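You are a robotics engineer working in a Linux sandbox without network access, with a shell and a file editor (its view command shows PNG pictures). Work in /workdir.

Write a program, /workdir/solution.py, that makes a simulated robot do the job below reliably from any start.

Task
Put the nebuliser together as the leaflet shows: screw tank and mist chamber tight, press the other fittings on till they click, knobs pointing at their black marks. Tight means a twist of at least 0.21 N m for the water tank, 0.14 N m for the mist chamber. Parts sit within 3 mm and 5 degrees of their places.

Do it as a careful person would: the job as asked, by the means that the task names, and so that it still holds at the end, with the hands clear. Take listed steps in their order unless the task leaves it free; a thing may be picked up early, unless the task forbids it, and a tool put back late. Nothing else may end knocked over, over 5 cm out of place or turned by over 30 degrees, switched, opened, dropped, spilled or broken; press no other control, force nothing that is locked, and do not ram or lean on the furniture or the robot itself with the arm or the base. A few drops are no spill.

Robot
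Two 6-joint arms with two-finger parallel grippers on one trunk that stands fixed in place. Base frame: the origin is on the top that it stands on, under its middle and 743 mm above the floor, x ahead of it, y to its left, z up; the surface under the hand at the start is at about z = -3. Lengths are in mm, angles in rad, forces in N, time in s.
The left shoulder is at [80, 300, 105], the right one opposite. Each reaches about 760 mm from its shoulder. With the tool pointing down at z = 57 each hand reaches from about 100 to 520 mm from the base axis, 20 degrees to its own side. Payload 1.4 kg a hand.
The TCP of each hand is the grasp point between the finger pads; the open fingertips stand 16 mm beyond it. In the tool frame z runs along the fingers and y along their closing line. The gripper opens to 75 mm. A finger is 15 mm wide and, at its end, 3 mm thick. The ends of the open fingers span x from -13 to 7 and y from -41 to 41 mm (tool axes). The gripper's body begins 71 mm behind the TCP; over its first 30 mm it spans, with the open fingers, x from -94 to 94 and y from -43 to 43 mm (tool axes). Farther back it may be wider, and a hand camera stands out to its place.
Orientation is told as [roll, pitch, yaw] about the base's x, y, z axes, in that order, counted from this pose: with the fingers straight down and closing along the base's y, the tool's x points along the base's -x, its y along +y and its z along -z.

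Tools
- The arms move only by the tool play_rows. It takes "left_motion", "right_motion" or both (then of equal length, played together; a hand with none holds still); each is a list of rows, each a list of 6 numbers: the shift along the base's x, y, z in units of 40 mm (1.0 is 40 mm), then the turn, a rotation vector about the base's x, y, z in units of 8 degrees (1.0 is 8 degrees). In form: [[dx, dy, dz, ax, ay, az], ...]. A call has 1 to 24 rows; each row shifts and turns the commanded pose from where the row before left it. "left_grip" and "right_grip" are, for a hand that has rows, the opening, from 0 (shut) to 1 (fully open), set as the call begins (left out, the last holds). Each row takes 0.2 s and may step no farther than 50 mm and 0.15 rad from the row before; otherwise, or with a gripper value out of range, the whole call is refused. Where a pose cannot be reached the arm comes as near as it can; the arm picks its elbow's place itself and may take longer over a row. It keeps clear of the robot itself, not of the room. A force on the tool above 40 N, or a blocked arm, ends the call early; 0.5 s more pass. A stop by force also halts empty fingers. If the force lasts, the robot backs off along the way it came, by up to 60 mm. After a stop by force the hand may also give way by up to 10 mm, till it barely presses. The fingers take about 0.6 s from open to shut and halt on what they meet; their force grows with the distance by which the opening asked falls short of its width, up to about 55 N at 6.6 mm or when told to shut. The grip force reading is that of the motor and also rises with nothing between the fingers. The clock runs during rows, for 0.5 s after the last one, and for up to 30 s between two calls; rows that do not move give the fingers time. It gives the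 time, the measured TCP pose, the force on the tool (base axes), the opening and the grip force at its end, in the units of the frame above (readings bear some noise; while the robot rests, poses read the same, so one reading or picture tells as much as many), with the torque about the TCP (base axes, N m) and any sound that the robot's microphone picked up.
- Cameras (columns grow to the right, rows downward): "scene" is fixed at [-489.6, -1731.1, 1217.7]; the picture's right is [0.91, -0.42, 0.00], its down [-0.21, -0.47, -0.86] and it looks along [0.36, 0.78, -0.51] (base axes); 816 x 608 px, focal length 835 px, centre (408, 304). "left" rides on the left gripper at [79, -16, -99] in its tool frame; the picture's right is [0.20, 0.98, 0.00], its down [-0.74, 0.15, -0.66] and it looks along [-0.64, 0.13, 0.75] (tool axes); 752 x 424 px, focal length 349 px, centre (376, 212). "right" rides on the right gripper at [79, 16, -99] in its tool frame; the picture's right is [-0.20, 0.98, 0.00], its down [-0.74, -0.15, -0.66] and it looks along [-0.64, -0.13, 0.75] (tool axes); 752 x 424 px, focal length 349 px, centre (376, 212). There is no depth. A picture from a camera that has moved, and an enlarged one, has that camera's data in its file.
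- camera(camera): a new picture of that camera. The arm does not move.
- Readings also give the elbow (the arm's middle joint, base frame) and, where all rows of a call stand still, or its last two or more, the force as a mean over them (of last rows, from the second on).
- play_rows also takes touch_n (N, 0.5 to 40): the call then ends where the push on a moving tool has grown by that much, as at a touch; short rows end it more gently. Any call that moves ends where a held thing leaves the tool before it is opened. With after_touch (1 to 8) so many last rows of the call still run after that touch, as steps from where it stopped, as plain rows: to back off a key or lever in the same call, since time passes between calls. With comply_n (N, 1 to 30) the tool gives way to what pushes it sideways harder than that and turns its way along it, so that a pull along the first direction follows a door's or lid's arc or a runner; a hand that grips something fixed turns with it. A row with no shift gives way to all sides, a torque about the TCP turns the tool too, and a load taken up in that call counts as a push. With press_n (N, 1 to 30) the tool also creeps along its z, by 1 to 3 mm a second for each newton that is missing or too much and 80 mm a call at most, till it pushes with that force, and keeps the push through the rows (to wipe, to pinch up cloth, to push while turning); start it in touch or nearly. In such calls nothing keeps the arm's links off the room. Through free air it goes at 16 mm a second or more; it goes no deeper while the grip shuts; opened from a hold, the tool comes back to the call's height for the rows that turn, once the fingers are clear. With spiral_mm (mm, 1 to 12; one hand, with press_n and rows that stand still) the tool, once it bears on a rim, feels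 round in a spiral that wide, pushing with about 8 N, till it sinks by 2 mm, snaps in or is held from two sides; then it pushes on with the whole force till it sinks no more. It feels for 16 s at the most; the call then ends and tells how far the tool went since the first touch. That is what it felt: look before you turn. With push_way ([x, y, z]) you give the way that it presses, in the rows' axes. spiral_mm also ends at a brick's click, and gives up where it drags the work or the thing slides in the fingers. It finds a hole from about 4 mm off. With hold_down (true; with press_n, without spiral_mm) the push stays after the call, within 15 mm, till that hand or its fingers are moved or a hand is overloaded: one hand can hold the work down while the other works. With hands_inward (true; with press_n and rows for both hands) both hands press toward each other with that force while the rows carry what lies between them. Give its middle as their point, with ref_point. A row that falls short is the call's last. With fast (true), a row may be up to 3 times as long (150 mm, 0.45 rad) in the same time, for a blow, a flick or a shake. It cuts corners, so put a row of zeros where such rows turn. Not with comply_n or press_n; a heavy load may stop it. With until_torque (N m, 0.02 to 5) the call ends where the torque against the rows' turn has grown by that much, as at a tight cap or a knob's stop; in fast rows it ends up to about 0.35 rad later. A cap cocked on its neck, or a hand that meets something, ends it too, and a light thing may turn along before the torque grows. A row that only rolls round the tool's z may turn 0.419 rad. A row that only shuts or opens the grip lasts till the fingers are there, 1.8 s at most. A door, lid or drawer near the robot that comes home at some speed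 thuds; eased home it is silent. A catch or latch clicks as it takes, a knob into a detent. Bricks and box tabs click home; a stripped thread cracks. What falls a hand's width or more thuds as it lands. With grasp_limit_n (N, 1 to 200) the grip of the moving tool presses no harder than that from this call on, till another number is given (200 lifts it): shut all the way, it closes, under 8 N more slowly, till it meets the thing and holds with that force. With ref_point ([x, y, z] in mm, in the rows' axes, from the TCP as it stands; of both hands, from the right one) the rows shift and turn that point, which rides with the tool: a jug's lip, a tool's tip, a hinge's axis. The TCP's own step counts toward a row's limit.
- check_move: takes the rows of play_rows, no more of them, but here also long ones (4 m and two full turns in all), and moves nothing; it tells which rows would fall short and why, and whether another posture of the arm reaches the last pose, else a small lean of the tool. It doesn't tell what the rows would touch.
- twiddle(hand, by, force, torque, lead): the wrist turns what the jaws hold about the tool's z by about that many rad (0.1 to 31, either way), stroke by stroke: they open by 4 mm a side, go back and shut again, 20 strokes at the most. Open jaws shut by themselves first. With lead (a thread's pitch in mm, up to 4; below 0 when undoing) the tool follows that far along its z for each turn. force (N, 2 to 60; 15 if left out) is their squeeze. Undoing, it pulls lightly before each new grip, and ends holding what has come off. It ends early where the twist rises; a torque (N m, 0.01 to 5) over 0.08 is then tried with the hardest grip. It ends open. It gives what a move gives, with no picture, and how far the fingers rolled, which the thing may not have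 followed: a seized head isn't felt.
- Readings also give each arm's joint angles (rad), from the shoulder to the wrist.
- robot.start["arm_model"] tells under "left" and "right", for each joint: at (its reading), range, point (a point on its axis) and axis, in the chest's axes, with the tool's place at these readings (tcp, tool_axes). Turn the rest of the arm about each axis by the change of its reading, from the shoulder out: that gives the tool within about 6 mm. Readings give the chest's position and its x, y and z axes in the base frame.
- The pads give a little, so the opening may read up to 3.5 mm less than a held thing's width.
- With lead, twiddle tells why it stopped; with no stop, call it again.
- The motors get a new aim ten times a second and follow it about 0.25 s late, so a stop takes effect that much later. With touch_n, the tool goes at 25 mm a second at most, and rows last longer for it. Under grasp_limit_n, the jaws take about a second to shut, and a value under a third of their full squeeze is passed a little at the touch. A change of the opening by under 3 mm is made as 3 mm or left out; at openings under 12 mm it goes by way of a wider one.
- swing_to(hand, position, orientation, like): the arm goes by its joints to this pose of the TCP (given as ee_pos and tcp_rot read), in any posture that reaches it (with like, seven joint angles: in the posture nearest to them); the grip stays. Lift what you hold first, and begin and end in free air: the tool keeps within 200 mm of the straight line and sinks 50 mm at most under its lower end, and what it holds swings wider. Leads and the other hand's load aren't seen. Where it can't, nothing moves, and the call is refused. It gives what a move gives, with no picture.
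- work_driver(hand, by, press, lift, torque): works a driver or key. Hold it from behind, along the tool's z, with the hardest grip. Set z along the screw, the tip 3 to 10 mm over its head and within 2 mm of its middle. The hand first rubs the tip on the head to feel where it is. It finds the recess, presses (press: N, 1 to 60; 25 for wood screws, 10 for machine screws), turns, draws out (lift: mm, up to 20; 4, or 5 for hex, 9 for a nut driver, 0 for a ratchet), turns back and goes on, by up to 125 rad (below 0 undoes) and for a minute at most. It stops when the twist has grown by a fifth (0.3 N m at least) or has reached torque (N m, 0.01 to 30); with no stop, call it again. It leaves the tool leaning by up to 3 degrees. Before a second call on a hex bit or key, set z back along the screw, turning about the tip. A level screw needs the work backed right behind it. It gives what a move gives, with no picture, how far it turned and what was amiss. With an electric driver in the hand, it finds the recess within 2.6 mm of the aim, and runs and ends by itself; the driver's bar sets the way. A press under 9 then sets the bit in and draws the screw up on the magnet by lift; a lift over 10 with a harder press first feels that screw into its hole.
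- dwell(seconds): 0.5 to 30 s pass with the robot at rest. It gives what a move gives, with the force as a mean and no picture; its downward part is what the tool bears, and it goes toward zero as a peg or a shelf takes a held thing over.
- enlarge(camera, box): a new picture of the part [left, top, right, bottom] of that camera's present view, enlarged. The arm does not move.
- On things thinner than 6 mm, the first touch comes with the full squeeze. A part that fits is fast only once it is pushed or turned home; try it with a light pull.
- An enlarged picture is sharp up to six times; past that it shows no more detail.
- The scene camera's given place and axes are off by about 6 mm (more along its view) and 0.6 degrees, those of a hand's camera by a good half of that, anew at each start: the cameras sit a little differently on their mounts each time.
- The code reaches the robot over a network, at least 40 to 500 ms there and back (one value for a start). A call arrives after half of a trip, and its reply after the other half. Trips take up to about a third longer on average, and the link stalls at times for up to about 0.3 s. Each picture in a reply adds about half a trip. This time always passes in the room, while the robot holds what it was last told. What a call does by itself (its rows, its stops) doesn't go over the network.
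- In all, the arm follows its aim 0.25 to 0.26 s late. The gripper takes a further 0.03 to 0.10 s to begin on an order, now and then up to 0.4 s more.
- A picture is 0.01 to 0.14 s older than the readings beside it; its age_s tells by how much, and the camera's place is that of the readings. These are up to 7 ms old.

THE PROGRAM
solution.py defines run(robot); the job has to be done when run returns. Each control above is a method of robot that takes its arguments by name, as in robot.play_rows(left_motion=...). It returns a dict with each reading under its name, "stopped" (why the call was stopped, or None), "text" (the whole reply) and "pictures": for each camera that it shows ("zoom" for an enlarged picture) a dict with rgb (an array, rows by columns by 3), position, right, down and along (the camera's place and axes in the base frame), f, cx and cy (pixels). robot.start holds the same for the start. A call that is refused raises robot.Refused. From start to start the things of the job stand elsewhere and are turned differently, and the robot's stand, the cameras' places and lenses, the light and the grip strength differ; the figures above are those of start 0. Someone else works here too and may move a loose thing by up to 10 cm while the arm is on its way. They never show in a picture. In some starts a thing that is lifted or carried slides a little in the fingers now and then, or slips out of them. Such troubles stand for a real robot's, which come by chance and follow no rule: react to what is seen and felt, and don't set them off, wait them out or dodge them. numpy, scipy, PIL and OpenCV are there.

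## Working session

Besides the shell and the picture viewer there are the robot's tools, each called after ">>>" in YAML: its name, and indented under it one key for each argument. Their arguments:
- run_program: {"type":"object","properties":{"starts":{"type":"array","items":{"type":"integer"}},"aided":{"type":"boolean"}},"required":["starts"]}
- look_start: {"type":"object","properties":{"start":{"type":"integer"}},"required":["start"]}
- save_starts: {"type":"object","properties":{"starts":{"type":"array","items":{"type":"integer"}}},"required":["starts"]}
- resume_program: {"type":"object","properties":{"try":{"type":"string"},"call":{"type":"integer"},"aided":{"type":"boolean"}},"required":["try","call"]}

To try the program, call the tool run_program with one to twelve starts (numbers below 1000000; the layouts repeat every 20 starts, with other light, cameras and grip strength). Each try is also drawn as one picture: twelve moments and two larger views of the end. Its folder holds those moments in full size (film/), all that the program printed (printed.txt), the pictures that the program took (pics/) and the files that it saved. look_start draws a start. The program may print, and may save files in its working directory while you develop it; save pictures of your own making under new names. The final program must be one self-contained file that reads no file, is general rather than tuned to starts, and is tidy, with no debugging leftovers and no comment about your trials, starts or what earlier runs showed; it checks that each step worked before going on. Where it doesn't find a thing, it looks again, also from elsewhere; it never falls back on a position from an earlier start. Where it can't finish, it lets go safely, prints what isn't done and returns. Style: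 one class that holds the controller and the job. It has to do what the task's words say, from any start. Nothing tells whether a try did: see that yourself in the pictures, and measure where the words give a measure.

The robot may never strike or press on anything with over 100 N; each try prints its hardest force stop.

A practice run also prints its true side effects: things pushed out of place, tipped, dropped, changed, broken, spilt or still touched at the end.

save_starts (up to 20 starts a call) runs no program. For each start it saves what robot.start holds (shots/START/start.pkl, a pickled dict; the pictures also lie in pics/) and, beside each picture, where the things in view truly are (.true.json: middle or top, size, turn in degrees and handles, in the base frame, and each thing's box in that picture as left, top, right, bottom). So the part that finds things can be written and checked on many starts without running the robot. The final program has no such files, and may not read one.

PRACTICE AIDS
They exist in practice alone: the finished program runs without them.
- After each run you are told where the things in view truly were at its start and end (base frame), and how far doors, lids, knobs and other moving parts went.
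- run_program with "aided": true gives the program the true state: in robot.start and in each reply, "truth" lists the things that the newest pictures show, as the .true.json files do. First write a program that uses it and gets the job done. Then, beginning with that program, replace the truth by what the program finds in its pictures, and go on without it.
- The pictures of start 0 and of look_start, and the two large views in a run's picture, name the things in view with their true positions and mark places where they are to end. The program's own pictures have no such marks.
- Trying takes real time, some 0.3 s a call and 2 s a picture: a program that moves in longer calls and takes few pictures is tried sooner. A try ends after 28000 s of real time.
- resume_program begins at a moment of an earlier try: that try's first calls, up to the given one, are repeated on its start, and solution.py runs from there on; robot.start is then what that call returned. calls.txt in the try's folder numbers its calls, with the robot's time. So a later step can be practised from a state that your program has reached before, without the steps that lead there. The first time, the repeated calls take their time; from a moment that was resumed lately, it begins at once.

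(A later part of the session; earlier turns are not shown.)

```bash
cd /workdir && python3 -c "
import pickle,json
d=pickle.load(open('shots/0/start.pkl','rb'))
for k,v in d.items():
    if k!='pictures': print(k,':',v)
print({k:(v if k!='rgb' else v.shape) for k,v in d['pictures']['left'].items()})
for s in range(20):
    t=json.load(open(f'shots/{s}/pics/000_scene.true.json'))['things']
    print('---',s)
    for x in t: print('  ',x['name'],x['centre'],x['size'],x['yaw'],x['tilt'],x['foot_top_z'], {k:v for k,v in x.items() if k not in ('name','centre','size','yaw','tilt','foot_top_z','box')})
"; python3 -c "help('modules')" 2>/dev/null | tail -80
```

```text
stopped : None
text : time_s: 0.0
left_ee_pos: [396.4, 294.9, 115.1]
left_tcp_rot: [-0.007, 0.016, 0.002]
left_force: [-0.7, -0.9, -0.8]
left_torque: [-0.03, 0.01, 0.02]
left_gripper_width: 75.0
left_grasp_force: 0.0
left_joint angles: [0.009, 0.438, 0.0, 1.332, 1.388, 1.564, 0.01]
left_elbow: [192.0, 298.9, 343.9]
right_ee_pos: [398.0, -294.4, 120.1]
right_tcp_rot: [0.014, 0.026, 0.007]
right_force: [0.5, -0.3, -0.8]
right_torque: [0.0, 0.0, -0.01]
right_gripper_width: 75.0
right_grasp_force: 0.1
right_joint angles: [0.009, 0.457, 0.0, 1.286, 1.424, 1.557, 0.002]
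right_elbow: [196.0, -298.9, 342.0]
chest position: [0.1, 0.2, 104.9]
chest axes: [[1.0, 0.0, 0.0], [0.0, 1.0, 0.0], [0.0, 0.0, 1.0]]
time_s : 0.0
left_ee_pos : [396.4, 294.9, 115.1]
left_tcp_rot : [-0.007, 0.016, 0.002]
left_force : [-0.7, -0.9, -0.8]
left_torque : [-0.03, 0.01, 0.02]
left_gripper_width : 75.0
left_grasp_force : 0.0
left_joint angles : [0.009, 0.438, 0.0, 1.332, 1.388, 1.564, 0.01]
left_elbow : [192.0, 298.9, 343.9]
right_ee_pos : [398.0, -294.4, 120.1]
right_tcp_rot : [0.014, 0.026, 0.007]
right_force : [0.5, -0.3, -0.8]
right_torque : [0.0, 0.0, -0.01]
right_gripper_width : 75.0
right_grasp_force : 0.1
right_joint angles : [0.009, 0.457, 0.0, 1.286, 1.424, 1.557, 0.002]
right_elbow : [196.0, -298.9, 342.0]
chest position : [0.1, 0.2, 104.9]
chest axes : [[1.0, 0.0, 0.0], [0.0, 1.0, 0.0], [0.0, 0.0, 1.0]]
arm_model : {'left': {'at': [0.00942, 0.43808, 0.0, 1.33134, 1.38754, 1.56312, 0.01117], 'range': [[-2.58309, 3.01942], [-1.53589, 2.05949], [0.0, 0.0], [0.03491, 3.05433], [-1.53589, 1.53589], [0.03491, 3.10669], [-2.05949, 2.05949]], 'point': [[60.0, 300.0, -40.9], [80.0, 299.8, 0.0], [80.0, 299.8, 0.0], [192.0, 298.7, 239.1], [444.0, 296.4, 249.6], [482.4, 296.0, 175.0], [442.3, 296.1, 140.3]], 'axis': [[0.0, 0.0, -1.0], [0.0094, 1.0, 0.0], [0.0, 0.0, 0.0], [0.0094, 1.0, 0.0], [0.0094, 1.0, 0.0], [0.9998, -0.0094, -0.0154], [0.0155, 0.0076, 0.9999]], 'slides': [False, False, False, False, False, False, False], 'tcp': [396.3, 295.1, 10.0], 'tool_axes': [[-0.9999, -0.0018, 0.0155], [-0.0019, 1.0, -0.0076], [-0.0155, -0.0076, -0.9999]]}, 'right': {'at': [0.0096, 0.45693, 0.0, 1.28631, 1.42367, 1.55718, 0.00227], 'range': [[-2.58309, 3.01942], [-1.53589, 2.05949], [0.0, 0.0], [0.03491, 3.05433], [-1.53589, 1.53589], [0.03491, 3.10669], [-2.05949, 2.05949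]], 'point': [[60.0, -300.0, -40.9], [80.0, -299.8, 0.0], [80.0, -299.8, 0.0], [196.5, -298.7, 236.9], [448.1, -296.2, 254.0], [485.7, -295.9, 179.0], [445.3, -295.8, 144.8]], 'axis': [[0.0, 0.0, 1.0], [-0.0096, 1.0, 0.0], [0.0, 0.0, 0.0], [-0.0096, 1.0, 0.0], [-0.0096, 1.0, 0.0], [-0.9996, -0.0096, 0.0254], [-0.0255, 0.0134, -0.9996]], 'slides': [False, False, False, False, False, False, False], 'tcp': [398.0, -294.4, 14.9], 'tool_axes': [[-0.9997, -0.0073, 0.0254], [-0.007, 0.9999, 0.0136], [-0.0255, 0.0134, -0.9996]]}}
{'position': array([319.3, 278.1, 214.8]), 'right': array([-0.2049,  0.9788, -0.0036]), 'down': array([0.7481, 0.1589, 0.6442]), 'along': array([ 0.6312,  0.1293, -0.7649]), 'f': 349.2, 'cx': 376.0, 'cy': 212.0, 'age_s': 0.027, 'rgb': (424, 752, 3)}
--- 0
   nebuliser unit [307.0, -32.0, 28.0] [213.0, 126.0, 63.0] 91.0 0 [-3.0, 60.0] {}
   dose cup [240.0, 210.0, 18.0] [48.0, 48.0, 35.0] -82.0 0 [1.0, 36.0] {}
   mist baffle [288.0, 272.0, 26.0] [28.0, 28.0, 50.0] -82.0 0 [1.0, 51.0] {}
   air filter [261.0, -301.0, 14.0] [26.0, 26.0, 26.0] -86.0 0 [1.0, 27.0] {}
   water tank [336.0, 330.0, 20.0] [52.0, 52.0, 39.0] -82.0 0 [1.0, 40.0] {}
   mist chamber [225.0, 320.0, 30.0] [55.0, 55.0, 59.0] -82.0 0 [1.0, 60.0] {}
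   pleated tube [350.0, 225.0, 21.0] [27.0, 27.0, 42.0] -82.0 0 [1.0, 42.0] {}
   mouthpiece [376.0, -228.0, 16.0] [27.0, 47.0, 30.0] -86.0 0 [1.0, 31.0] {}
   filter cover [266.0, -231.0, 16.0] [41.0, 41.0, 30.0] -86.0 0 [1.0, 31.0] {}
   battery pack [393.0, -348.0, 24.0] [46.0, 24.0, 46.0] -66.0 0 [1.0, 48.0] {}
   timer knob [254.0, -372.0, 10.0] [26.0, 26.0, 17.0] -61.0 0 [1.0, 18.0] {}
   mist knob [324.0, -365.0, 10.0] [26.0, 26.0, 17.0] -121.0 0 [1.0, 18.0] {}
   controls tray [321.0, -297.0, 4.0] [241.0, 241.0, 14.0] -86.0 0 [-3.0, 11.0] {}
   chamber tray [288.0, 268.0, 4.0] [222.0, 222.0, 15.0] -82.0 0 [-3.0, 12.0] {}
   nebuliser leaflet [542.0, 16.0, 130.0] [420.0, 193.0, 265.0] -87.0 0 [-3.0, 262.0] {}
--- 1
   nebuliser unit [282.0, 45.0, 33.0] [239.0, 141.0, 71.0] -2.0 0 [-2.0, 69.0] {}
   dose cup [266.0, 277.0, 22.0] [54.0, 54.0, 40.0] -94.0 0 [2.0, 42.0] {}
   mist baffle [332.0, 335.0, 30.0] [31.0, 31.0, 56.0] -94.0 0 [2.0, 58.0] {}
   air filter [239.0, -215.0, 16.0] [29.0, 29.0, 29.0] -94.0 0 [2.0, 31.0] {}
   water tank [398.0, 388.0, 24.0] [58.0, 58.0, 44.0] -94.0 0 [2.0, 46.0] {}
   mist chamber [274.0, 402.0, 35.0] [62.0, 62.0, 67.0] -94.0 0 [2.0, 69.0] {}
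   pleated tube [390.0, 269.0, 25.0] [31.0, 31.0, 47.0] -94.0 0 [2.0, 49.0] {}
   mouthpiece [358.0, -160.0, 18.0] [31.0, 53.0, 34.0] -94.0 0 [2.0, 35.0] {}
   filter cover [253.0, -148.0, 18.0] [46.0, 46.0, 33.0] -94.0 0 [2.0, 35.0] {}
   battery pack [359.0, -276.0, 28.0] [52.0, 27.0, 52.0] -74.0 0 [2.0, 54.0] {}
   timer knob [223.0, -282.0, 11.0] [29.0, 29.0, 19.0] -69.0 0 [2.0, 20.0] {}
   mist knob [291.0, -284.0, 11.0] [29.0, 29.0, 19.0] -129.0 0 [2.0, 20.0] {}
   chamber tray [332.0, 330.0, 6.0] [250.0, 250.0, 17.0] -94.0 0 [-2.0, 14.0] {}
   controls tray [297.0, -219.0, 4.0] [232.0, 232.0, 12.0] -94.0 0 [-2.0, 10.0] {}
   nebuliser leaflet [552.0, 28.0, 130.0] [420.0, 193.0, 265.0] -94.0 0 [-2.0, 263.0] {}
--- 2
   nebuliser unit [258.0, 79.0, 33.0] [247.0, 146.0, 73.0] 49.0 0 [-4.0, 69.0] {}
   dose cup [318.0, 302.0, 21.0] [55.0, 55.0, 41.0] -103.0 0 [0.0, 41.0] {}
   mist baffle [395.0, 350.0, 29.0] [32.0, 32.0, 58.0] -103.0 0 [0.0, 58.0] {}
   air filter [216.0, -178.0, 15.0] [30.0, 30.0, 30.0] -103.0 0 [0.0, 30.0] {}
   water tank [471.0, 394.0, 23.0] [60.0, 60.0, 45.0] -103.0 0 [0.0, 46.0] {}
   mist chamber [347.0, 427.0, 35.0] [64.0, 64.0, 69.0] -103.0 0 [0.0, 69.0] {}
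   pleated tube [444.0, 273.0, 25.0] [32.0, 32.0, 48.0] -103.0 0 [0.0, 49.0] {}
   mouthpiece [345.0, -142.0, 18.0] [32.0, 54.0, 35.0] -103.0 0 [0.0, 35.0] {}
   filter cover [241.0, -113.0, 17.0] [47.0, 47.0, 34.0] -103.0 0 [0.0, 35.0] {}
   battery pack [327.0, -259.0, 27.0] [54.0, 28.0, 54.0] -83.0 0 [0.0, 54.0] {}
   timer knob [189.0, -243.0, 10.0] [30.0, 30.0, 19.0] -78.0 0 [0.0, 20.0] {}
   mist knob [257.0, -256.0, 10.0] [30.0, 30.0, 19.0] -138.0 0 [0.0, 20.0] {}
   chamber tray [394.0, 345.0, 5.0] [258.0, 258.0, 17.0] -103.0 0 [-4.0, 13.0] {}
   controls tray [274.0, -191.0, 3.0] [236.0, 236.0, 13.0] -103.0 0 [-4.0, 10.0] {}
   nebuliser leaflet [576.0, 44.0, 129.0] [420.0, 193.0, 265.0] -102.0 0 [-4.0, 261.0] {}
--- 3
   nebuliser unit [310.0, 60.0, 26.0] [229.0, 135.0, 68.0] -161.0 0 [-7.0, 60.0] {}
   dose cup [340.0, 268.0, 15.0] [51.0, 51.0, 38.0] -105.0 0 [-3.0, 34.0] {}
   mist baffle [413.0, 311.0, 23.0] [30.0, 30.0, 54.0] -105.0 0 [-3.0, 50.0] {}
   air filter [215.0, -211.0, 10.0] [28.0, 28.0, 28.0] -105.0 0 [-4.0, 24.0] {}
   water tank [484.0, 349.0, 17.0] [56.0, 56.0, 42.0] -105.0 0 [-3.0, 38.0] {}
   mist chamber [370.0, 384.0, 28.0] [59.0, 59.0, 64.0] -105.0 0 [-3.0, 60.0] {}
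   pleated tube [455.0, 238.0, 19.0] [29.0, 29.0, 45.0] -105.0 0 [-3.0, 41.0] {}
   filter cover [242.0, -147.0, 12.0] [44.0, 44.0, 32.0] -105.0 0 [-4.0, 28.0] {}
   battery pack [324.0, -295.0, 21.0] [50.0, 26.0, 50.0] -85.0 0 [-4.0, 46.0] {}
   mist knob [254.0, -290.0, 5.0] [28.0, 28.0, 18.0] -140.0 0 [-4.0, 14.0] {}
   chamber tray [411.0, 306.0, 0.0] [239.0, 239.0, 16.0] -105.0 0 [-7.0, 8.0] {}
   controls tray [273.0, -226.0, -1.0] [236.0, 236.0, 13.0] -105.0 0 [-7.0, 5.0] {}
   nebuliser leaflet [581.0, 22.0, 125.0] [420.0, 193.0, 265.0] -105.0 0 [-7.0, 258.0] {}
--- 4
   nebuliser unit [309.0, 30.0, 30.0] [228.0, 135.0, 67.0] -15.0 0 [-4.0, 64.0] {}
   dose cup [251.0, 252.0, 19.0] [51.0, 51.0, 38.0] -87.0 0 [0.0, 38.0] {}
   mist baffle [307.0, 314.0, 27.0] [30.0, 30.0, 54.0] -87.0 0 [0.0, 54.0] {}
   air filter [289.0, -255.0, 14.0] [28.0, 28.0, 28.0] -86.0 0 [0.0, 28.0] {}
   water tank [364.0, 371.0, 21.0] [56.0, 56.0, 42.0] -87.0 0 [0.0, 42.0] {}
   mist chamber [245.0, 371.0, 32.0] [59.0, 59.0, 63.0] -87.0 0 [0.0, 64.0] {}
   pleated tube [370.0, 257.0, 22.0] [29.0, 29.0, 45.0] -87.0 0 [0.0, 45.0] {}
   mouthpiece [408.0, -178.0, 16.0] [29.0, 50.0, 32.0] -86.0 0 [0.0, 32.0] {}
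   filter cover [294.0, -182.0, 16.0] [44.0, 44.0, 32.0] -86.0 0 [0.0, 32.0] {}
   battery pack [426.0, -302.0, 25.0] [50.0, 26.0, 50.0] -66.0 0 [0.0, 50.0] {}
   timer knob [282.0, -329.0, 9.0] [28.0, 28.0, 18.0] -61.0 0 [0.0, 18.0] {}
   mist knob [355.0, -321.0, 9.0] [28.0, 28.0, 18.0] -121.0 0 [0.0, 18.0] {}
   controls tray [351.0, -251.0, 2.0] [250.0, 250.0, 12.0] -86.0 0 [-4.0, 8.0] {}
   chamber tray [308.0, 309.0, 4.0] [238.0, 238.0, 16.0] -87.0 0 [-4.0, 12.0] {}
   nebuliser leaflet [569.0, 42.0, 129.0] [420.0, 193.0, 265.0] -86.0 0 [-4.0, 261.0] {}
--- 5
   nebuliser unit [287.0, 173.0, 27.0] [243.0, 144.0, 72.0] 101.0 0 [-9.0, 63.0] {}
   dose cup [174.0, 358.0, 15.0] [55.0, 55.0, 40.0] -76.0 0 [-5.0, 35.0] {}
   mist baffle [220.0, 436.0, 24.0] [32.0, 32.0, 57.0] -76.0 0 [-5.0, 52.0] {}
   air filter [296.0, -118.0, 9.0] [30.0, 30.0, 30.0] -76.0 0 [-5.0, 24.0] {}
   water tank [267.0, 508.0, 17.0] [59.0, 59.0, 44.0] -76.0 0 [-5.0, 39.0] {}
   mist chamber [143.0, 481.0, 29.0] [63.0, 63.0, 68.0] -76.0 0 [-5.0, 63.0] {}
   pleated tube [297.0, 390.0, 19.0] [31.0, 31.0, 48.0] -76.0 0 [-5.0, 43.0] {}
   mouthpiece [402.0, -19.0, 12.0] [31.0, 54.0, 34.0] -76.0 0 [-5.0, 29.0] {}
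   filter cover [288.0, -43.0, 12.0] [47.0, 47.0, 34.0] -76.0 0 [-5.0, 28.0] {}
   battery pack [443.0, -141.0, 21.0] [53.0, 27.0, 53.0] -56.0 0 [-5.0, 47.0] {}
   timer knob [303.0, -194.0, 4.0] [30.0, 30.0, 19.0] -51.0 0 [-5.0, 14.0] {}
   mist knob [374.0, -173.0, 4.0] [30.0, 30.0, 19.0] -111.0 0 [-5.0, 14.0] {}
   nebuliser leaflet [522.0, 224.0, 123.0] [420.0, 193.0, 265.0] -76.0 0 [-9.0, 256.0] {}
   controls tray [358.0, -102.0, -3.0] [257.0, 257.0, 12.0] -76.0 0 [-9.0, 3.0] {}
   chamber tray [221.0, 431.0, -1.0] [254.0, 254.0, 17.0] -76.0 0 [-9.0, 8.0] {}
--- 6
   nebuliser unit [326.0, -35.0, 31.0] [242.0, 143.0, 71.0] -180.0 0 [-5.0, 66.0] {}
   dose cup [243.0, 196.0, 19.0] [54.0, 54.0, 40.0] -77.0 0 [-1.0, 39.0] {}
   mist baffle [291.0, 271.0, 28.0] [32.0, 32.0, 57.0] -77.0 0 [-1.0, 56.0] {}
   air filter [349.0, -285.0, 14.0] [29.0, 29.0, 29.0] -77.0 0 [-1.0, 29.0] {}
   water tank [340.0, 341.0, 21.0] [59.0, 59.0, 44.0] -77.0 0 [-1.0, 43.0] {}
   mist chamber [216.0, 319.0, 33.0] [62.0, 62.0, 67.0] -77.0 0 [-1.0, 66.0] {}
   pleated tube [366.0, 223.0, 23.0] [31.0, 31.0, 47.0] -77.0 0 [-1.0, 46.0] {}
   mouthpiece [459.0, -189.0, 16.0] [31.0, 53.0, 34.0] -77.0 0 [-1.0, 33.0] {}
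   filter cover [343.0, -209.0, 16.0] [46.0, 46.0, 34.0] -77.0 0 [-1.0, 33.0] {}
   battery pack [496.0, -313.0, 26.0] [53.0, 27.0, 53.0] -57.0 0 [-1.0, 52.0] {}
   timer knob [353.0, -361.0, 9.0] [29.0, 29.0, 19.0] -52.0 0 [-1.0, 18.0] {}
   mist knob [426.0, -343.0, 9.0] [29.0, 29.0, 19.0] -112.0 0 [-1.0, 18.0] {}
   controls tray [412.0, -271.0, 2.0] [258.0, 258.0, 14.0] -77.0 0 [-5.0, 9.0] {}
   chamber tray [292.0, 266.0, 3.0] [252.0, 252.0, 17.0] -77.0 0 [-5.0, 12.0] {}
   nebuliser leaflet [586.0, 50.0, 128.0] [420.0, 193.0, 265.0] -77.0 0 [-5.0, 260.0] {}
--- 7
   nebuliser unit [252.0, 5.0, 32.0] [232.0, 137.0, 69.0] -39.0 0 [-2.0, 66.0] {}
   dose cup [280.0, 225.0, 21.0] [52.0, 52.0, 38.0] -96.0 0 [2.0, 40.0] {}
   mist baffle [347.0, 279.0, 29.0] [30.0, 30.0, 55.0] -96.0 0 [2.0, 56.0] {}
   air filter [226.0, -266.0, 16.0] [28.0, 28.0, 28.0] -96.0 0 [2.0, 30.0] {}
   water tank [413.0, 327.0, 23.0] [57.0, 57.0, 42.0] -96.0 0 [2.0, 44.0] {}
   mist chamber [293.0, 346.0, 34.0] [60.0, 60.0, 65.0] -96.0 0 [2.0, 66.0] {}
   pleated tube [400.0, 212.0, 25.0] [30.0, 30.0, 45.0] -96.0 0 [2.0, 47.0] {}
   mouthpiece [352.0, -215.0, 18.0] [30.0, 51.0, 33.0] -96.0 0 [2.0, 35.0] {}
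   filter cover [244.0, -198.0, 18.0] [44.0, 44.0, 32.0] -96.0 0 [2.0, 34.0] {}
   battery pack [347.0, -335.0, 27.0] [51.0, 26.0, 51.0] -76.0 0 [2.0, 52.0] {}
   timer knob [206.0, -335.0, 11.0] [28.0, 28.0, 18.0] -71.0 0 [2.0, 20.0] {}
   mist knob [276.0, -340.0, 11.0] [28.0, 28.0, 18.0] -131.0 0 [2.0, 20.0] {}
   chamber tray [346.0, 274.0, 6.0] [242.0, 242.0, 16.0] -96.0 0 [-2.0, 14.0] {}
   controls tray [286.0, -273.0, 5.0] [240.0, 240.0, 14.0] -96.0 0 [-2.0, 11.0] {}
   nebuliser leaflet [554.0, -26.0, 130.0] [420.0, 193.0, 265.0] -96.0 0 [-2.0, 263.0] {}
--- 8
   nebuliser unit [323.0, 77.0, 32.0] [232.0, 137.0, 69.0] 72.0 0 [-2.0, 66.0] {}
   dose cup [267.0, 294.0, 21.0] [52.0, 52.0, 38.0] -91.0 0 [2.0, 40.0] {}
   mist baffle [328.0, 354.0, 29.0] [30.0, 30.0, 55.0] -91.0 0 [2.0, 56.0] {}
   air filter [260.0, -200.0, 16.0] [28.0, 28.0, 28.0] -91.0 0 [1.0, 30.0] {}
   water tank [390.0, 408.0, 23.0] [57.0, 57.0, 42.0] -91.0 0 [2.0, 44.0] {}
   mist chamber [269.0, 415.0, 34.0] [60.0, 60.0, 65.0] -91.0 0 [2.0, 66.0] {}
   pleated tube [388.0, 292.0, 24.0] [30.0, 30.0, 45.0] -91.0 0 [2.0, 47.0] {}
   mouthpiece [382.0, -136.0, 18.0] [30.0, 51.0, 33.0] -91.0 0 [1.0, 34.0] {}
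   battery pack [390.0, -258.0, 27.0] [50.0, 26.0, 50.0] -71.0 0 [1.0, 52.0] {}
   timer knob [247.0, -272.0, 11.0] [28.0, 28.0, 18.0] -66.0 0 [1.0, 20.0] {}
   mist knob [318.0, -271.0, 11.0] [28.0, 28.0, 18.0] -126.0 0 [1.0, 20.0] {}
   chamber tray [328.0, 349.0, 6.0] [242.0, 242.0, 16.0] -91.0 0 [-2.0, 14.0] {}
   controls tray [321.0, -201.0, 4.0] [245.0, 245.0, 13.0] -91.0 0 [-2.0, 10.0] {}
   nebuliser leaflet [564.0, 71.0, 130.0] [420.0, 193.0, 265.0] -91.0 0 [-2.0, 263.0] {}
--- 9
   nebuliser unit [323.0, 18.0, 33.0] [228.0, 135.0, 67.0] -2.0 0 [-1.0, 67.0] {}
   dose cup [317.0, 298.0, 22.0] [51.0, 51.0, 38.0] -97.0 0 [3.0, 41.0] {}
   mist baffle [384.0, 350.0, 30.0] [30.0, 30.0, 54.0] -97.0 0 [3.0, 57.0] {}
   air filter [237.0, -211.0, 17.0] [28.0, 28.0, 28.0] -97.0 0 [3.0, 31.0] {}
   water tank [450.0, 396.0, 24.0] [56.0, 56.0, 42.0] -97.0 0 [3.0, 45.0] {}
   mist chamber [332.0, 416.0, 35.0] [59.0, 59.0, 63.0] -97.0 0 [3.0, 67.0] {}
   pleated tube [435.0, 283.0, 25.0] [29.0, 29.0, 45.0] -97.0 0 [3.0, 48.0] {}
   mouthpiece [367.0, -160.0, 19.0] [29.0, 50.0, 32.0] -97.0 0 [3.0, 35.0] {}
   filter cover [256.0, -141.0, 19.0] [44.0, 44.0, 32.0] -97.0 0 [3.0, 35.0] {}
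   battery pack [361.0, -283.0, 28.0] [50.0, 26.0, 50.0] -77.0 0 [3.0, 53.0] {}
   mist knob [288.0, -288.0, 12.0] [28.0, 28.0, 18.0] -132.0 0 [3.0, 21.0] {}
   chamber tray [383.0, 345.0, 7.0] [238.0, 238.0, 16.0] -97.0 0 [-1.0, 15.0] {}
   controls tray [298.0, -219.0, 6.0] [247.0, 247.0, 13.0] -97.0 0 [-1.0, 12.0] {}
   nebuliser leaflet [583.0, 96.0, 132.0] [420.0, 193.0, 265.0] -99.0 0 [-1.0, 264.0] {}
--- 10
   nebuliser unit [263.0, 63.0, 25.0] [236.0, 139.0, 70.0] 34.0 0 [-10.0, 60.0] {}
   dose cup [225.0, 268.0, 14.0] [53.0, 53.0, 39.0] -88.0 0 [-6.0, 33.0] {}
< truncated lines 201-226 >
...18.0, 406.0, -1.0] [229.0, 229.0, 15.0] -101.0 0 [-9.0, 6.0] {}
   controls tray [277.0, -172.0, -3.0] [248.0, 248.0, 12.0] -100.0 0 [-9.0, 3.0] {}
   nebuliser leaflet [579.0, 37.0, 124.0] [420.0, 193.0, 265.0] -104.0 0 [-9.0, 256.0] {}
--- 12
   nebuliser unit [307.0, 53.0, 29.0] [242.0, 143.0, 72.0] -20.0 0 [-7.0, 65.0] {}
   dose cup [320.0, 289.0, 17.0] [54.0, 54.0, 40.0] -99.0 0 [-3.0, 37.0] {}
   mist baffle [392.0, 342.0, 26.0] [32.0, 32.0, 57.0] -99.0 0 [-3.0, 54.0] {}
   water tank [464.0, 389.0, 19.0] [59.0, 59.0, 44.0] -99.0 0 [-3.0, 42.0] {}
   mist chamber [340.0, 414.0, 31.0] [62.0, 62.0, 67.0] -99.0 0 [-3.0, 65.0] {}
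   pleated tube [445.0, 270.0, 21.0] [31.0, 31.0, 47.0] -99.0 0 [-3.0, 45.0] {}
   mouthpiece [372.0, -154.0, 14.0] [31.0, 53.0, 34.0] -99.0 0 [-3.0, 31.0] {}
   filter cover [269.0, -132.0, 14.0] [46.0, 46.0, 34.0] -99.0 0 [-3.0, 31.0] {}
   battery pack [362.0, -269.0, 23.0] [53.0, 27.0, 53.0] -79.0 0 [-3.0, 50.0] {}
   timer knob [227.0, -263.0, 7.0] [29.0, 29.0, 19.0] -74.0 0 [-3.0, 16.0] {}
   mist knob [294.0, -271.0, 7.0] [29.0, 29.0, 19.0] -134.0 0 [-3.0, 16.0] {}
   chamber tray [392.0, 337.0, 2.0] [253.0, 253.0, 17.0] -99.0 0 [-7.0, 10.0] {}
   controls tray [306.0, -207.0, 0.0] [232.0, 232.0, 13.0] -99.0 0 [-7.0, 6.0] {}
   nebuliser leaflet [592.0, 41.0, 126.0] [420.0, 193.0, 265.0] -97.0 0 [-7.0, 258.0] {}
--- 13
   nebuliser unit [330.0, 126.0, 27.0] [216.0, 128.0, 64.0] 45.0 0 [-4.0, 59.0] {}
   dose cup [327.0, 365.0, 17.0] [48.0, 48.0, 36.0] -112.0 0 [-1.0, 35.0] {}
   mist baffle [401.0, 396.0, 25.0] [28.0, 28.0, 51.0] -112.0 0 [-1.0, 50.0] {}
   air filter [234.0, -158.0, 12.0] [26.0, 26.0, 26.0] -102.0 0 [-1.0, 26.0] {}
   water tank [472.0, 422.0, 19.0] [53.0, 53.0, 39.0] -112.0 0 [-1.0, 39.0] {}
   mist chamber [370.0, 469.0, 29.0] [56.0, 56.0, 60.0] -112.0 0 [-1.0, 59.0] {}
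   pleated tube [431.0, 322.0, 20.0] [28.0, 28.0, 42.0] -112.0 0 [-1.0, 42.0] {}
   mouthpiece [357.0, -120.0, 15.0] [28.0, 48.0, 31.0] -102.0 0 [-1.0, 30.0] {}
   filter cover [256.0, -95.0, 14.0] [41.0, 41.0, 30.0] -102.0 0 [-1.0, 29.0] {}
   battery pack [342.0, -233.0, 23.0] [47.0, 24.0, 47.0] -82.0 0 [-1.0, 46.0] {}
   timer knob [209.0, -221.0, 8.0] [26.0, 26.0, 17.0] -77.0 0 [-1.0, 16.0] {}
   mist knob [275.0, -232.0, 8.0] [26.0, 26.0, 17.0] -137.0 0 [-1.0, 16.0] {}
   chamber tray [399.0, 391.0, 3.0] [226.0, 226.0, 15.0] -112.0 0 [-4.0, 11.0] {}
   controls tray [289.0, -169.0, 2.0] [228.0, 228.0, 12.0] -102.0 0 [-4.0, 8.0] {}
   nebuliser leaflet [581.0, 56.0, 128.0] [420.0, 193.0, 265.0] -101.0 0 [-4.0, 261.0] {}
--- 14
   nebuliser unit [271.0, 37.0, 30.0] [226.0, 134.0, 67.0] 172.0 0 [-4.0, 63.0] {}
   dose cup [206.0, 258.0, 19.0] [51.0, 51.0, 37.0] -79.0 0 [0.0, 38.0] {}
   mist baffle [252.0, 328.0, 27.0] [29.0, 29.0, 53.0] -79.0 0 [0.0, 53.0] {}
   air filter [294.0, -262.0, 14.0] [27.0, 27.0, 27.0] -80.0 0 [0.0, 28.0] {}
   water tank [299.0, 393.0, 21.0] [55.0, 55.0, 41.0] -79.0 0 [0.0, 41.0] {}
   mist chamber [182.0, 374.0, 32.0] [58.0, 58.0, 63.0] -79.0 0 [0.0, 63.0] {}
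   mouthpiece [408.0, -172.0, 16.0] [29.0, 50.0, 32.0] -80.0 0 [0.0, 32.0] {}
   filter cover [292.0, -187.0, 16.0] [43.0, 43.0, 31.0] -80.0 0 [0.0, 32.0] {}
   battery pack [439.0, -297.0, 25.0] [49.0, 26.0, 49.0] -60.0 0 [0.0, 49.0] {}
   timer knob [294.0, -338.0, 9.0] [27.0, 27.0, 18.0] -55.0 0 [0.0, 18.0] {}
   mist knob [368.0, -323.0, 9.0] [27.0, 27.0, 18.0] -115.0 0 [0.0, 18.0] {}
   controls tray [357.0, -251.0, 3.0] [257.0, 257.0, 13.0] -80.0 0 [-4.0, 9.0] {}
   chamber tray [253.0, 323.0, 4.0] [236.0, 236.0, 16.0] -79.0 0 [-4.0, 12.0] {}
   nebuliser leaflet [546.0, 61.0, 129.0] [420.0, 193.0, 265.0] -80.0 0 [-4.0, 262.0] {}
--- 15
   nebuliser unit [298.0, 93.0, 26.0] [213.0, 126.0, 63.0] 161.0 0 [-6.0, 57.0] {}
   dose cup [345.0, 335.0, 15.0] [48.0, 48.0, 35.0] -96.0 0 [-2.0, 33.0] {}
   mist baffle [407.0, 384.0, 23.0] [28.0, 28.0, 50.0] -96.0 0 [-2.0, 48.0] {}
   air filter [216.0, -176.0, 11.0] [26.0, 26.0, 26.0] -103.0 0 [-2.0, 24.0] {}
   water tank [468.0, 429.0, 17.0] [52.0, 52.0, 39.0] -96.0 0 [-2.0, 37.0] {}
   mist chamber [358.0, 446.0, 27.0] [55.0, 55.0, 59.0] -96.0 0 [-2.0, 57.0] {}
   pleated tube [456.0, 323.0, 19.0] [27.0, 27.0, 42.0] -96.0 0 [-2.0, 39.0] {}
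   mouthpiece [350.0, -138.0, 13.0] [27.0, 47.0, 30.0] -103.0 0 [-2.0, 28.0] {}
   filter cover [242.0, -109.0, 13.0] [41.0, 41.0, 30.0] -103.0 0 [-2.0, 28.0] {}
   battery pack [332.0, -260.0, 21.0] [46.0, 24.0, 46.0] -83.0 0 [-2.0, 44.0] {}
   mist knob [259.0, -257.0, 6.0] [26.0, 26.0, 17.0] -138.0 0 [-2.0, 15.0] {}
   chamber tray [406.0, 380.0, 1.0] [222.0, 222.0, 15.0] -96.0 0 [-6.0, 9.0] {}
   controls tray [276.0, -190.0, 0.0] [246.0, 246.0, 13.0] -103.0 0 [-6.0, 7.0] {}
   nebuliser leaflet [571.0, 25.0, 127.0] [420.0, 193.0, 265.0] -103.0 0 [-6.0, 259.0] {}
--- 16
   nebuliser unit [317.0, 2.0, 28.0] [221.0, 131.0, 65.0] 169.0 0 [-4.0, 61.0] {}
   dose cup [305.0, 222.0, 18.0] [50.0, 50.0, 36.0] -99.0 0 [0.0, 36.0] {}
   mist baffle [371.0, 269.0, 25.0] [29.0, 29.0, 52.0] -99.0 0 [0.0, 51.0] {}
   air filter [236.0, -286.0, 13.0] [27.0, 27.0, 27.0] -96.0 0 [0.0, 27.0] {}
   water tank [437.0, 312.0, 20.0] [54.0, 54.0, 40.0] -99.0 0 [0.0, 40.0] {}
   mist chamber [324.0, 336.0, 30.0] [57.0, 57.0, 61.0] -99.0 0 [0.0, 61.0] {}
   pleated tube [419.0, 203.0, 21.0] [28.0, 28.0, 43.0] -99.0 0 [0.0, 43.0] {}
   mouthpiece [366.0, -233.0, 15.0] [28.0, 49.0, 31.0] -96.0 0 [0.0, 31.0] {}
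   battery pack [361.0, -357.0, 24.0] [48.0, 25.0, 48.0] -76.0 0 [0.0, 48.0] {}
   timer knob [216.0, -356.0, 8.0] [27.0, 27.0, 17.0] -71.0 0 [0.0, 17.0] {}
   mist knob [288.0, -362.0, 8.0] [27.0, 27.0, 17.0] -131.0 0 [0.0, 17.0] {}
   chamber tray [370.0, 265.0, 3.0] [230.0, 230.0, 15.0] -99.0 0 [-4.0, 11.0] {}
   controls tray [298.0, -293.0, 2.0] [247.0, 247.0, 13.0] -96.0 0 [-4.0, 9.0] {}
   nebuliser leaflet [575.0, -20.0, 128.0] [420.0, 193.0, 265.0] -98.0 0 [-4.0, 261.0] {}
--- 17
   nebuliser unit [257.0, 3.0, 31.0] [218.0, 129.0, 64.0] -167.0 0 [-1.0, 63.0] {}
   dose cup [234.0, 207.0, 21.0] [49.0, 49.0, 36.0] -78.0 0 [3.0, 39.0] {}
   mist baffle [277.0, 275.0, 28.0] [28.0, 28.0, 51.0] -78.0 0 [3.0, 54.0] {}
   air filter [354.0, -285.0, 16.0] [27.0, 27.0, 27.0] -73.0 0 [3.0, 29.0] {}
   water tank [321.0, 338.0, 23.0] [53.0, 53.0, 40.0] -78.0 0 [3.0, 42.0] {}
   mist chamber [209.0, 319.0, 33.0] [56.0, 56.0, 61.0] -78.0 0 [3.0, 63.0] {}
   pleated tube [345.0, 232.0, 24.0] [28.0, 28.0, 43.0] -78.0 0 [3.0, 45.0] {}
   mouthpiece [446.0, -190.0, 18.0] [28.0, 48.0, 31.0] -73.0 0 [3.0, 34.0] {}
   filter cover [343.0, -217.0, 18.0] [42.0, 42.0, 30.0] -73.0 0 [3.0, 33.0] {}
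   battery pack [488.0, -299.0, 26.0] [47.0, 25.0, 47.0] -53.0 0 [3.0, 50.0] {}
   timer knob [363.0, -353.0, 11.0] [27.0, 27.0, 17.0] -48.0 0 [3.0, 20.0] {}
   mist knob [427.0, -331.0, 11.0] [27.0, 27.0, 17.0] -108.0 0 [3.0, 20.0] {}
   controls tray [410.0, -267.0, 5.0] [232.0, 232.0, 13.0] -73.0 0 [-1.0, 12.0] {}
   chamber tray [278.0, 271.0, 6.0] [228.0, 228.0, 15.0] -78.0 0 [-1.0, 14.0] {}
   nebuliser leaflet [542.0, 141.0, 131.0] [420.0, 193.0, 265.0] -77.0 0 [-1.0, 264.0] {}
--- 18
   nebuliser unit [261.0, -18.0, 26.0] [218.0, 129.0, 64.0] 38.0 0 [-6.0, 58.0] {}
   dose cup [218.0, 240.0, 16.0] [49.0, 49.0, 36.0] -76.0 0 [-2.0, 34.0] {}
   mist baffle [260.0, 309.0, 23.0] [28.0, 28.0, 51.0] -76.0 0 [-2.0, 49.0] {}
   air filter [318.0, -264.0, 11.0] [27.0, 27.0, 27.0] -78.0 0 [-2.0, 24.0] {}
   water tank [303.0, 373.0, 17.0] [53.0, 53.0, 40.0] -76.0 0 [-2.0, 37.0] {}
   mist chamber [192.0, 351.0, 28.0] [56.0, 56.0, 61.0] -76.0 0 [-2.0, 58.0] {}
   pleated tube [329.0, 267.0, 19.0] [28.0, 28.0, 43.0] -76.0 0 [-2.0, 40.0] {}
   mouthpiece [420.0, -178.0, 13.0] [28.0, 48.0, 31.0] -78.0 0 [-2.0, 28.0] {}
   filter cover [314.0, -195.0, 13.0] [42.0, 42.0, 30.0] -78.0 0 [-2.0, 28.0] {}
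   battery pack [452.0, -292.0, 21.0] [47.0, 25.0, 47.0] -58.0 0 [-2.0, 45.0] {}
   timer knob [321.0, -334.0, 6.0] [27.0, 27.0, 17.0] -53.0 0 [-2.0, 15.0] {}
   mist knob [387.0, -318.0, 6.0] [27.0, 27.0, 17.0] -113.0 0 [-2.0, 15.0] {}
   controls tray [376.0, -252.0, 0.0] [235.0, 235.0, 12.0] -78.0 0 [-6.0, 6.0] {}
   chamber tray [261.0, 304.0, 1.0] [227.0, 227.0, 15.0] -76.0 0 [-6.0, 9.0] {}
   nebuliser leaflet [548.0, 97.0, 126.0] [420.0, 193.0, 265.0] -76.0 0 [-6.0, 259.0] {}
--- 19
   nebuliser unit [277.0, -107.0, 24.0] [226.0, 134.0, 67.0] 49.0 0 [-9.0, 58.0] {}
   dose cup [214.0, 127.0, 14.0] [51.0, 51.0, 37.0] -78.0 0 [-5.0, 32.0] {}
   mist baffle [260.0, 197.0, 21.0] [30.0, 30.0, 53.0] -78.0 0 [-5.0, 48.0] {}
   air filter [326.0, -384.0, 9.0] [28.0, 28.0, 28.0] -77.0 0 [-5.0, 23.0] {}
   water tank [307.0, 262.0, 16.0] [55.0, 55.0, 41.0] -78.0 0 [-5.0, 36.0] {}
   mist chamber [190.0, 243.0, 26.0] [58.0, 58.0, 63.0] -78.0 0 [-5.0, 58.0] {}
   pleated tube [329.0, 151.0, 17.0] [29.0, 29.0, 44.0] -78.0 0 [-5.0, 39.0] {}
   mouthpiece [428.0, -295.0, 11.0] [29.0, 50.0, 32.0] -77.0 0 [-5.0, 27.0] {}
   filter cover [321.0, -314.0, 11.0] [43.0, 43.0, 31.0] -77.0 0 [-5.0, 27.0] {}
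   battery pack [463.0, -409.0, 20.0] [49.0, 26.0, 49.0] -57.0 0 [-5.0, 44.0] {}
   timer knob [330.0, -455.0, 4.0] [28.0, 28.0, 18.0] -52.0 0 [-5.0, 13.0] {}
   mist knob [398.0, -437.0, 4.0] [28.0, 28.0, 18.0] -112.0 0 [-5.0, 13.0] {}
   controls tray [385.0, -371.0, -2.0] [239.0, 239.0, 13.0] -77.0 0 [-9.0, 4.0] {}
   chamber tray [261.0, 192.0, -1.0] [236.0, 236.0, 16.0] -78.0 0 [-9.0, 7.0] {}
   nebuliser leaflet [557.0, -50.0, 124.0] [420.0, 193.0, 265.0] -77.0 0 [-9.0, 256.0] {}
__future__          _string             fileinput           resource
__hello__           _strptime           fnmatch             rlcompleter
__phello__          _struct             fractions           robot_link
_abc                _suggestions        fsspec              runpy
_aix_support        _symtable           ftplib              sched
_android_support    _sysconfig          functools           scipy
_apple_support      _sysconfigdata__linux_x86_64-linux-gnu gc                  secrets
_ast                _testbuffer         genericpath         select
_asyncio            _testcapi           getopt              selectors
_bisect             _testclinic         getpass             shelve
_blake2             _testclinic_limited gettext             shlex
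_bz2                _testexternalinspection glfw                shutil
_codecs             _testimportmultiple glob                signal
_codecs_cn          _testinternalcapi   graphlib            site
_codecs_hk          _testlimitedcapi    grp                 smtplib
_codecs_iso2022     _testmultiphase     gzip                socket
_codecs_jp          _testsinglephase    hashlib             socketserver
_codecs_kr          _thread             heapq               sqlite3
_codecs_tw          _threading_local    hmac                sre_compile
_collections        _tokenize           html                sre_constants
_collections_abc    _tracemalloc        http                sre_parse
_colorize           _typing             idlelib             ssl
_compat_pickle      _uuid               imaplib             stat
_compression        _warnings           importlib           statistics
_contextvars        _weakref            importlib_resources string
_csv                _weakrefset         inspect             stringprep
_ctypes             _xxtestfuzz         io                  struct
_ctypes_test        _zoneinfo           ipaddress           subprocess
_curses             abc                 itertools           symtable
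_curses_panel       absl                json                sys
_datetime           antigravity         keyword             sysconfig
_dbm                argparse            linecache           syslog
_decimal            array               locale              tabnanny
_elementtree        ast                 logging             tarfile
_functools          asyncio             lzma                tempfile
_gdbm               atexit              mailbox             termios
_hashlib            base64              marshal             test
_heapq              bdb                 math                textwrap
_imp                binascii            mimetypes           this
_interpchannels     bisect              mmap                threading
_interpqueues       builtins            modulefinder        time
_interpreters       bz2                 mujoco              timeit
_io                 cProfile            multiprocessing     tkinter
_ios_support        calendar            netrc               token
_json               cmath               ntpath              tokenize
_locale             cmd                 nturl2path          tomllib
_lsprof             code                numbers             trace
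_lzma               codecs              numpy               traceback
_markupbase         codeop              opcode              tracemalloc
_md5                collections         operator            tty
_multibytecodec     colorsys            optparse            turtle
_multiprocessing    compileall          os                  turtledemo
_opcode             concurrent          pathlib             types
_opcode_metadata    configparser        pdb                 typing
_operator           contextlib          pickle              typing_extensions
_osx_support        contextvars         pickletools         unicodedata
_pickle             copy                pkgutil             unittest
_posixshmem         copyreg             platform            urllib
_posixsubprocess    csv                 plistlib            uuid
_py_abc             ctypes              poplib              venv
_pydatetime         curses              posix               warnings
_pydecimal          cv2                 posixpath           wave
_pyio               dataclasses         pprint              weakref
_pylong             datetime            profile             webbrowser
_pyrepl             dbm                 pstats              wsgiref
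_queue              decimal             pty                 xml
_random             difflib             pwd                 xmlrpc
_sha1               dis                 py_compile          xxlimited
_sha2               doctest             pyclbr              xxlimited_35
_sha3               email               pydoc               xxsubtype
_signal             encodings           pydoc_data          zipapp
_sitebuiltins       ensurepip           pyexpat             zipfile
_socket             enum                queue               zipimport
_sqlite3            errno               quopri              zipp
_sre                etils               random              zlib
_ssl                faulthandler        re                  zoneinfo

Enter any module name to get more help.  Or, type "modules spam" to search
for modules whose name or summary contain the string "spam".
```

```bash
cd /workdir && python3 -c "
from PIL import Image
W=Image.new('RGB',(408*5,304*4))
for s in range(20):
    W.paste(Image.open(f'shots/{s}/pics/000_scene.png').resize((408,304)),((s%5)*408,(s//5)*304))
W.save('pics/all_scene.png')
"
```

```text
(no output)
```

View /workdir/pics/all_scene.png

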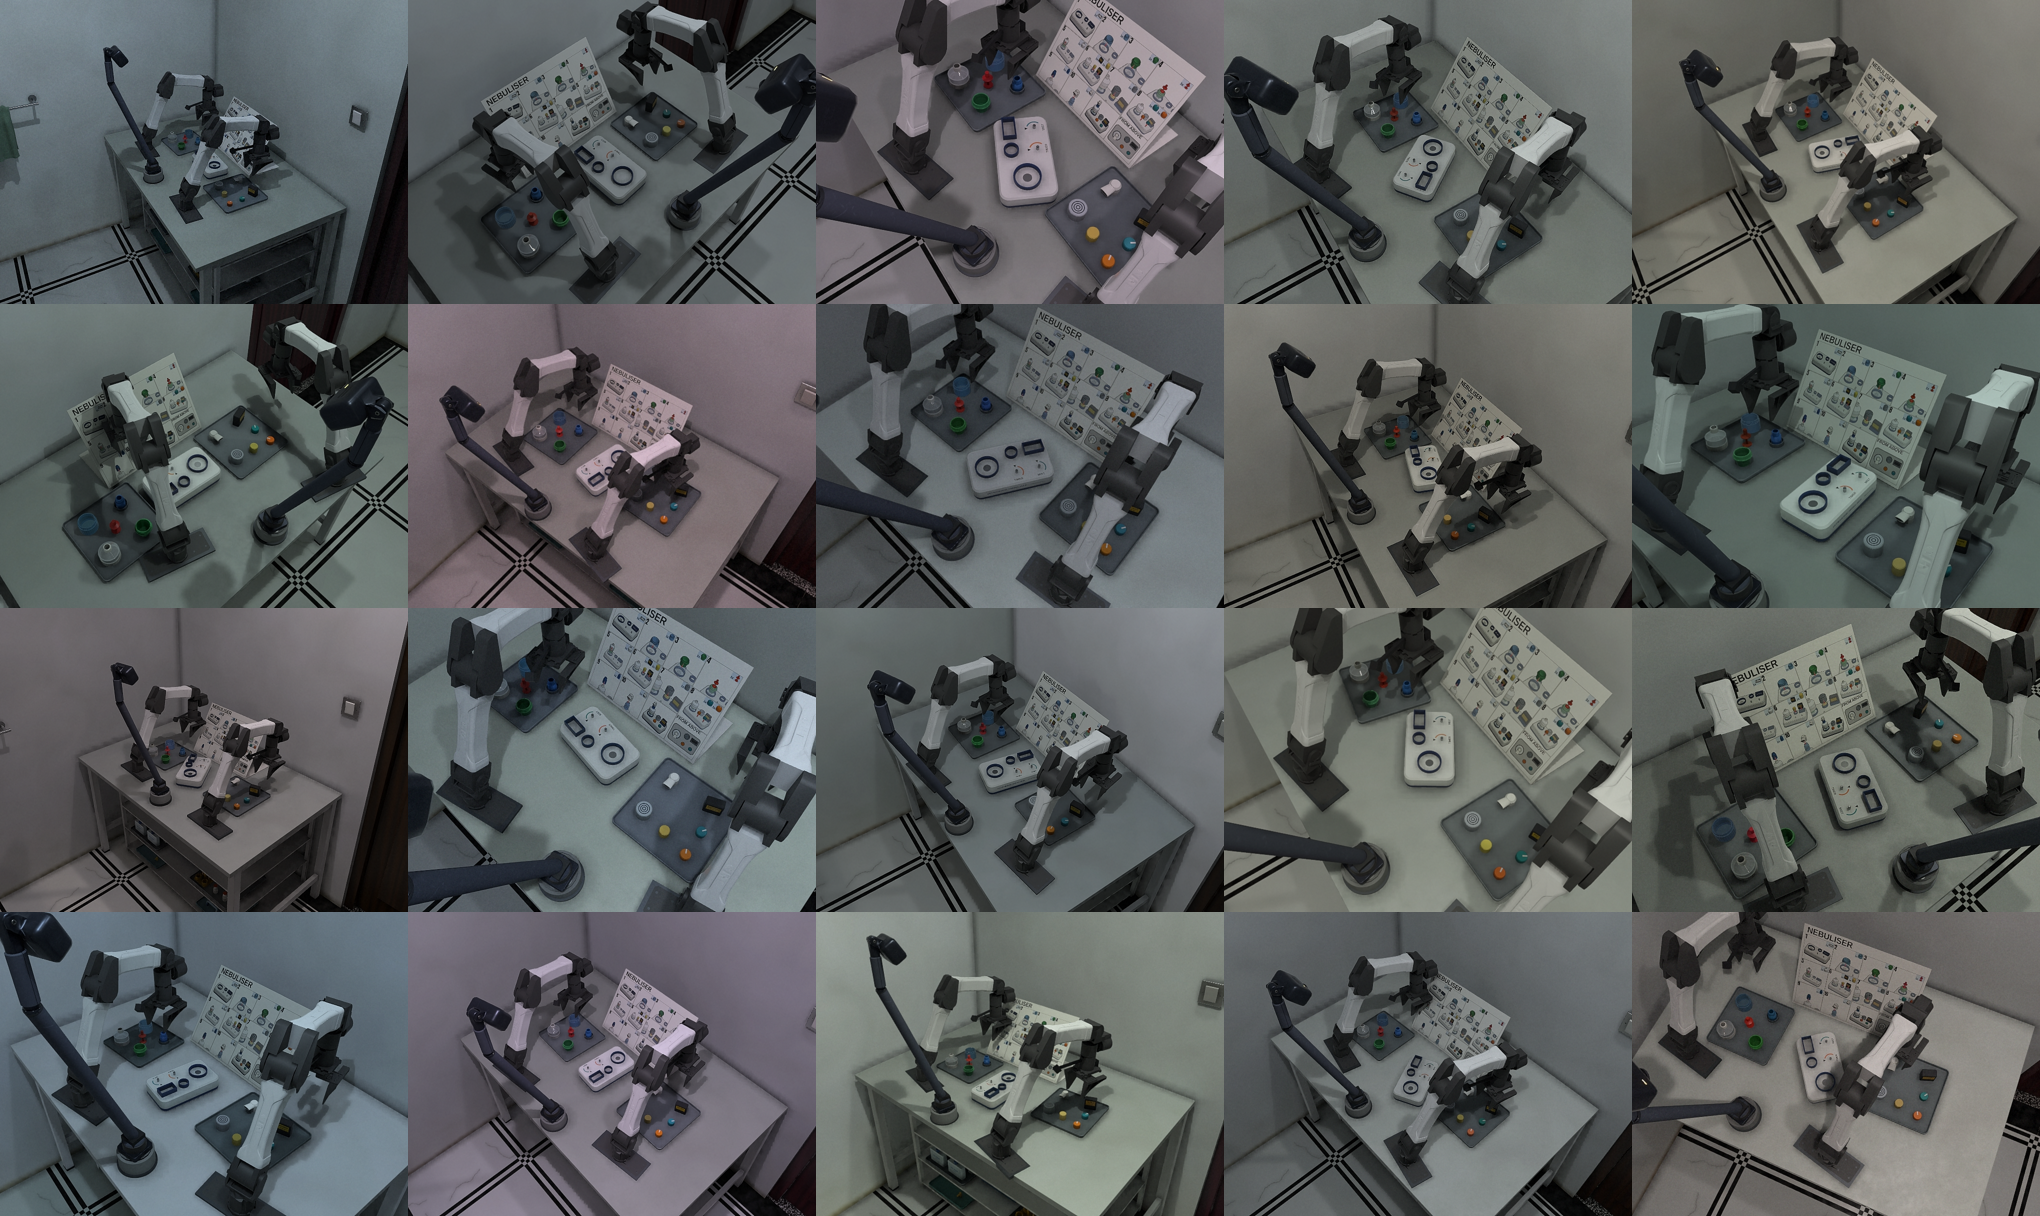

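```bash
cd /workdir && cat > solution.py <<'EOF'
import numpy as np
def run(robot):
    tr = robot.start["truth"]
    print(type(tr), str(tr)[:600])
    things = tr["things"] if isinstance(tr, dict) and "things" in tr else tr
    P = robot.start["pictures"]["scene"]
    def proj(p):
        d = np.array(p,float)-P["position"]
        z = d@P["along"]
        return P["cx"]+P["f"]*(d@P["right"])/z, P["cy"]+P["f"]*(d@P["down"])/z, z
    for t in things:
        if t["name"] in ("nebuliser leaflet","nebuliser unit","chamber tray","controls tray"):
            u,v,z = proj(t["centre"])
            r = P["f"]/z*(230 if "leaf" in t["name"] else 125)
            box=[max(0,u-r),max(0,v-r*0.85),min(816,u+r),min(608,v+r*0.85)]
            o = robot.enlarge(camera="scene", box=[int(b) for b in box])
            z=o["pictures"]["zoom"]
            print(t["name"], box, z["rgb"].shape, z["f"], z["cx"], z["cy"], o["text"][:300], list(o.keys()))
EOF
```

```text
(no output)
```

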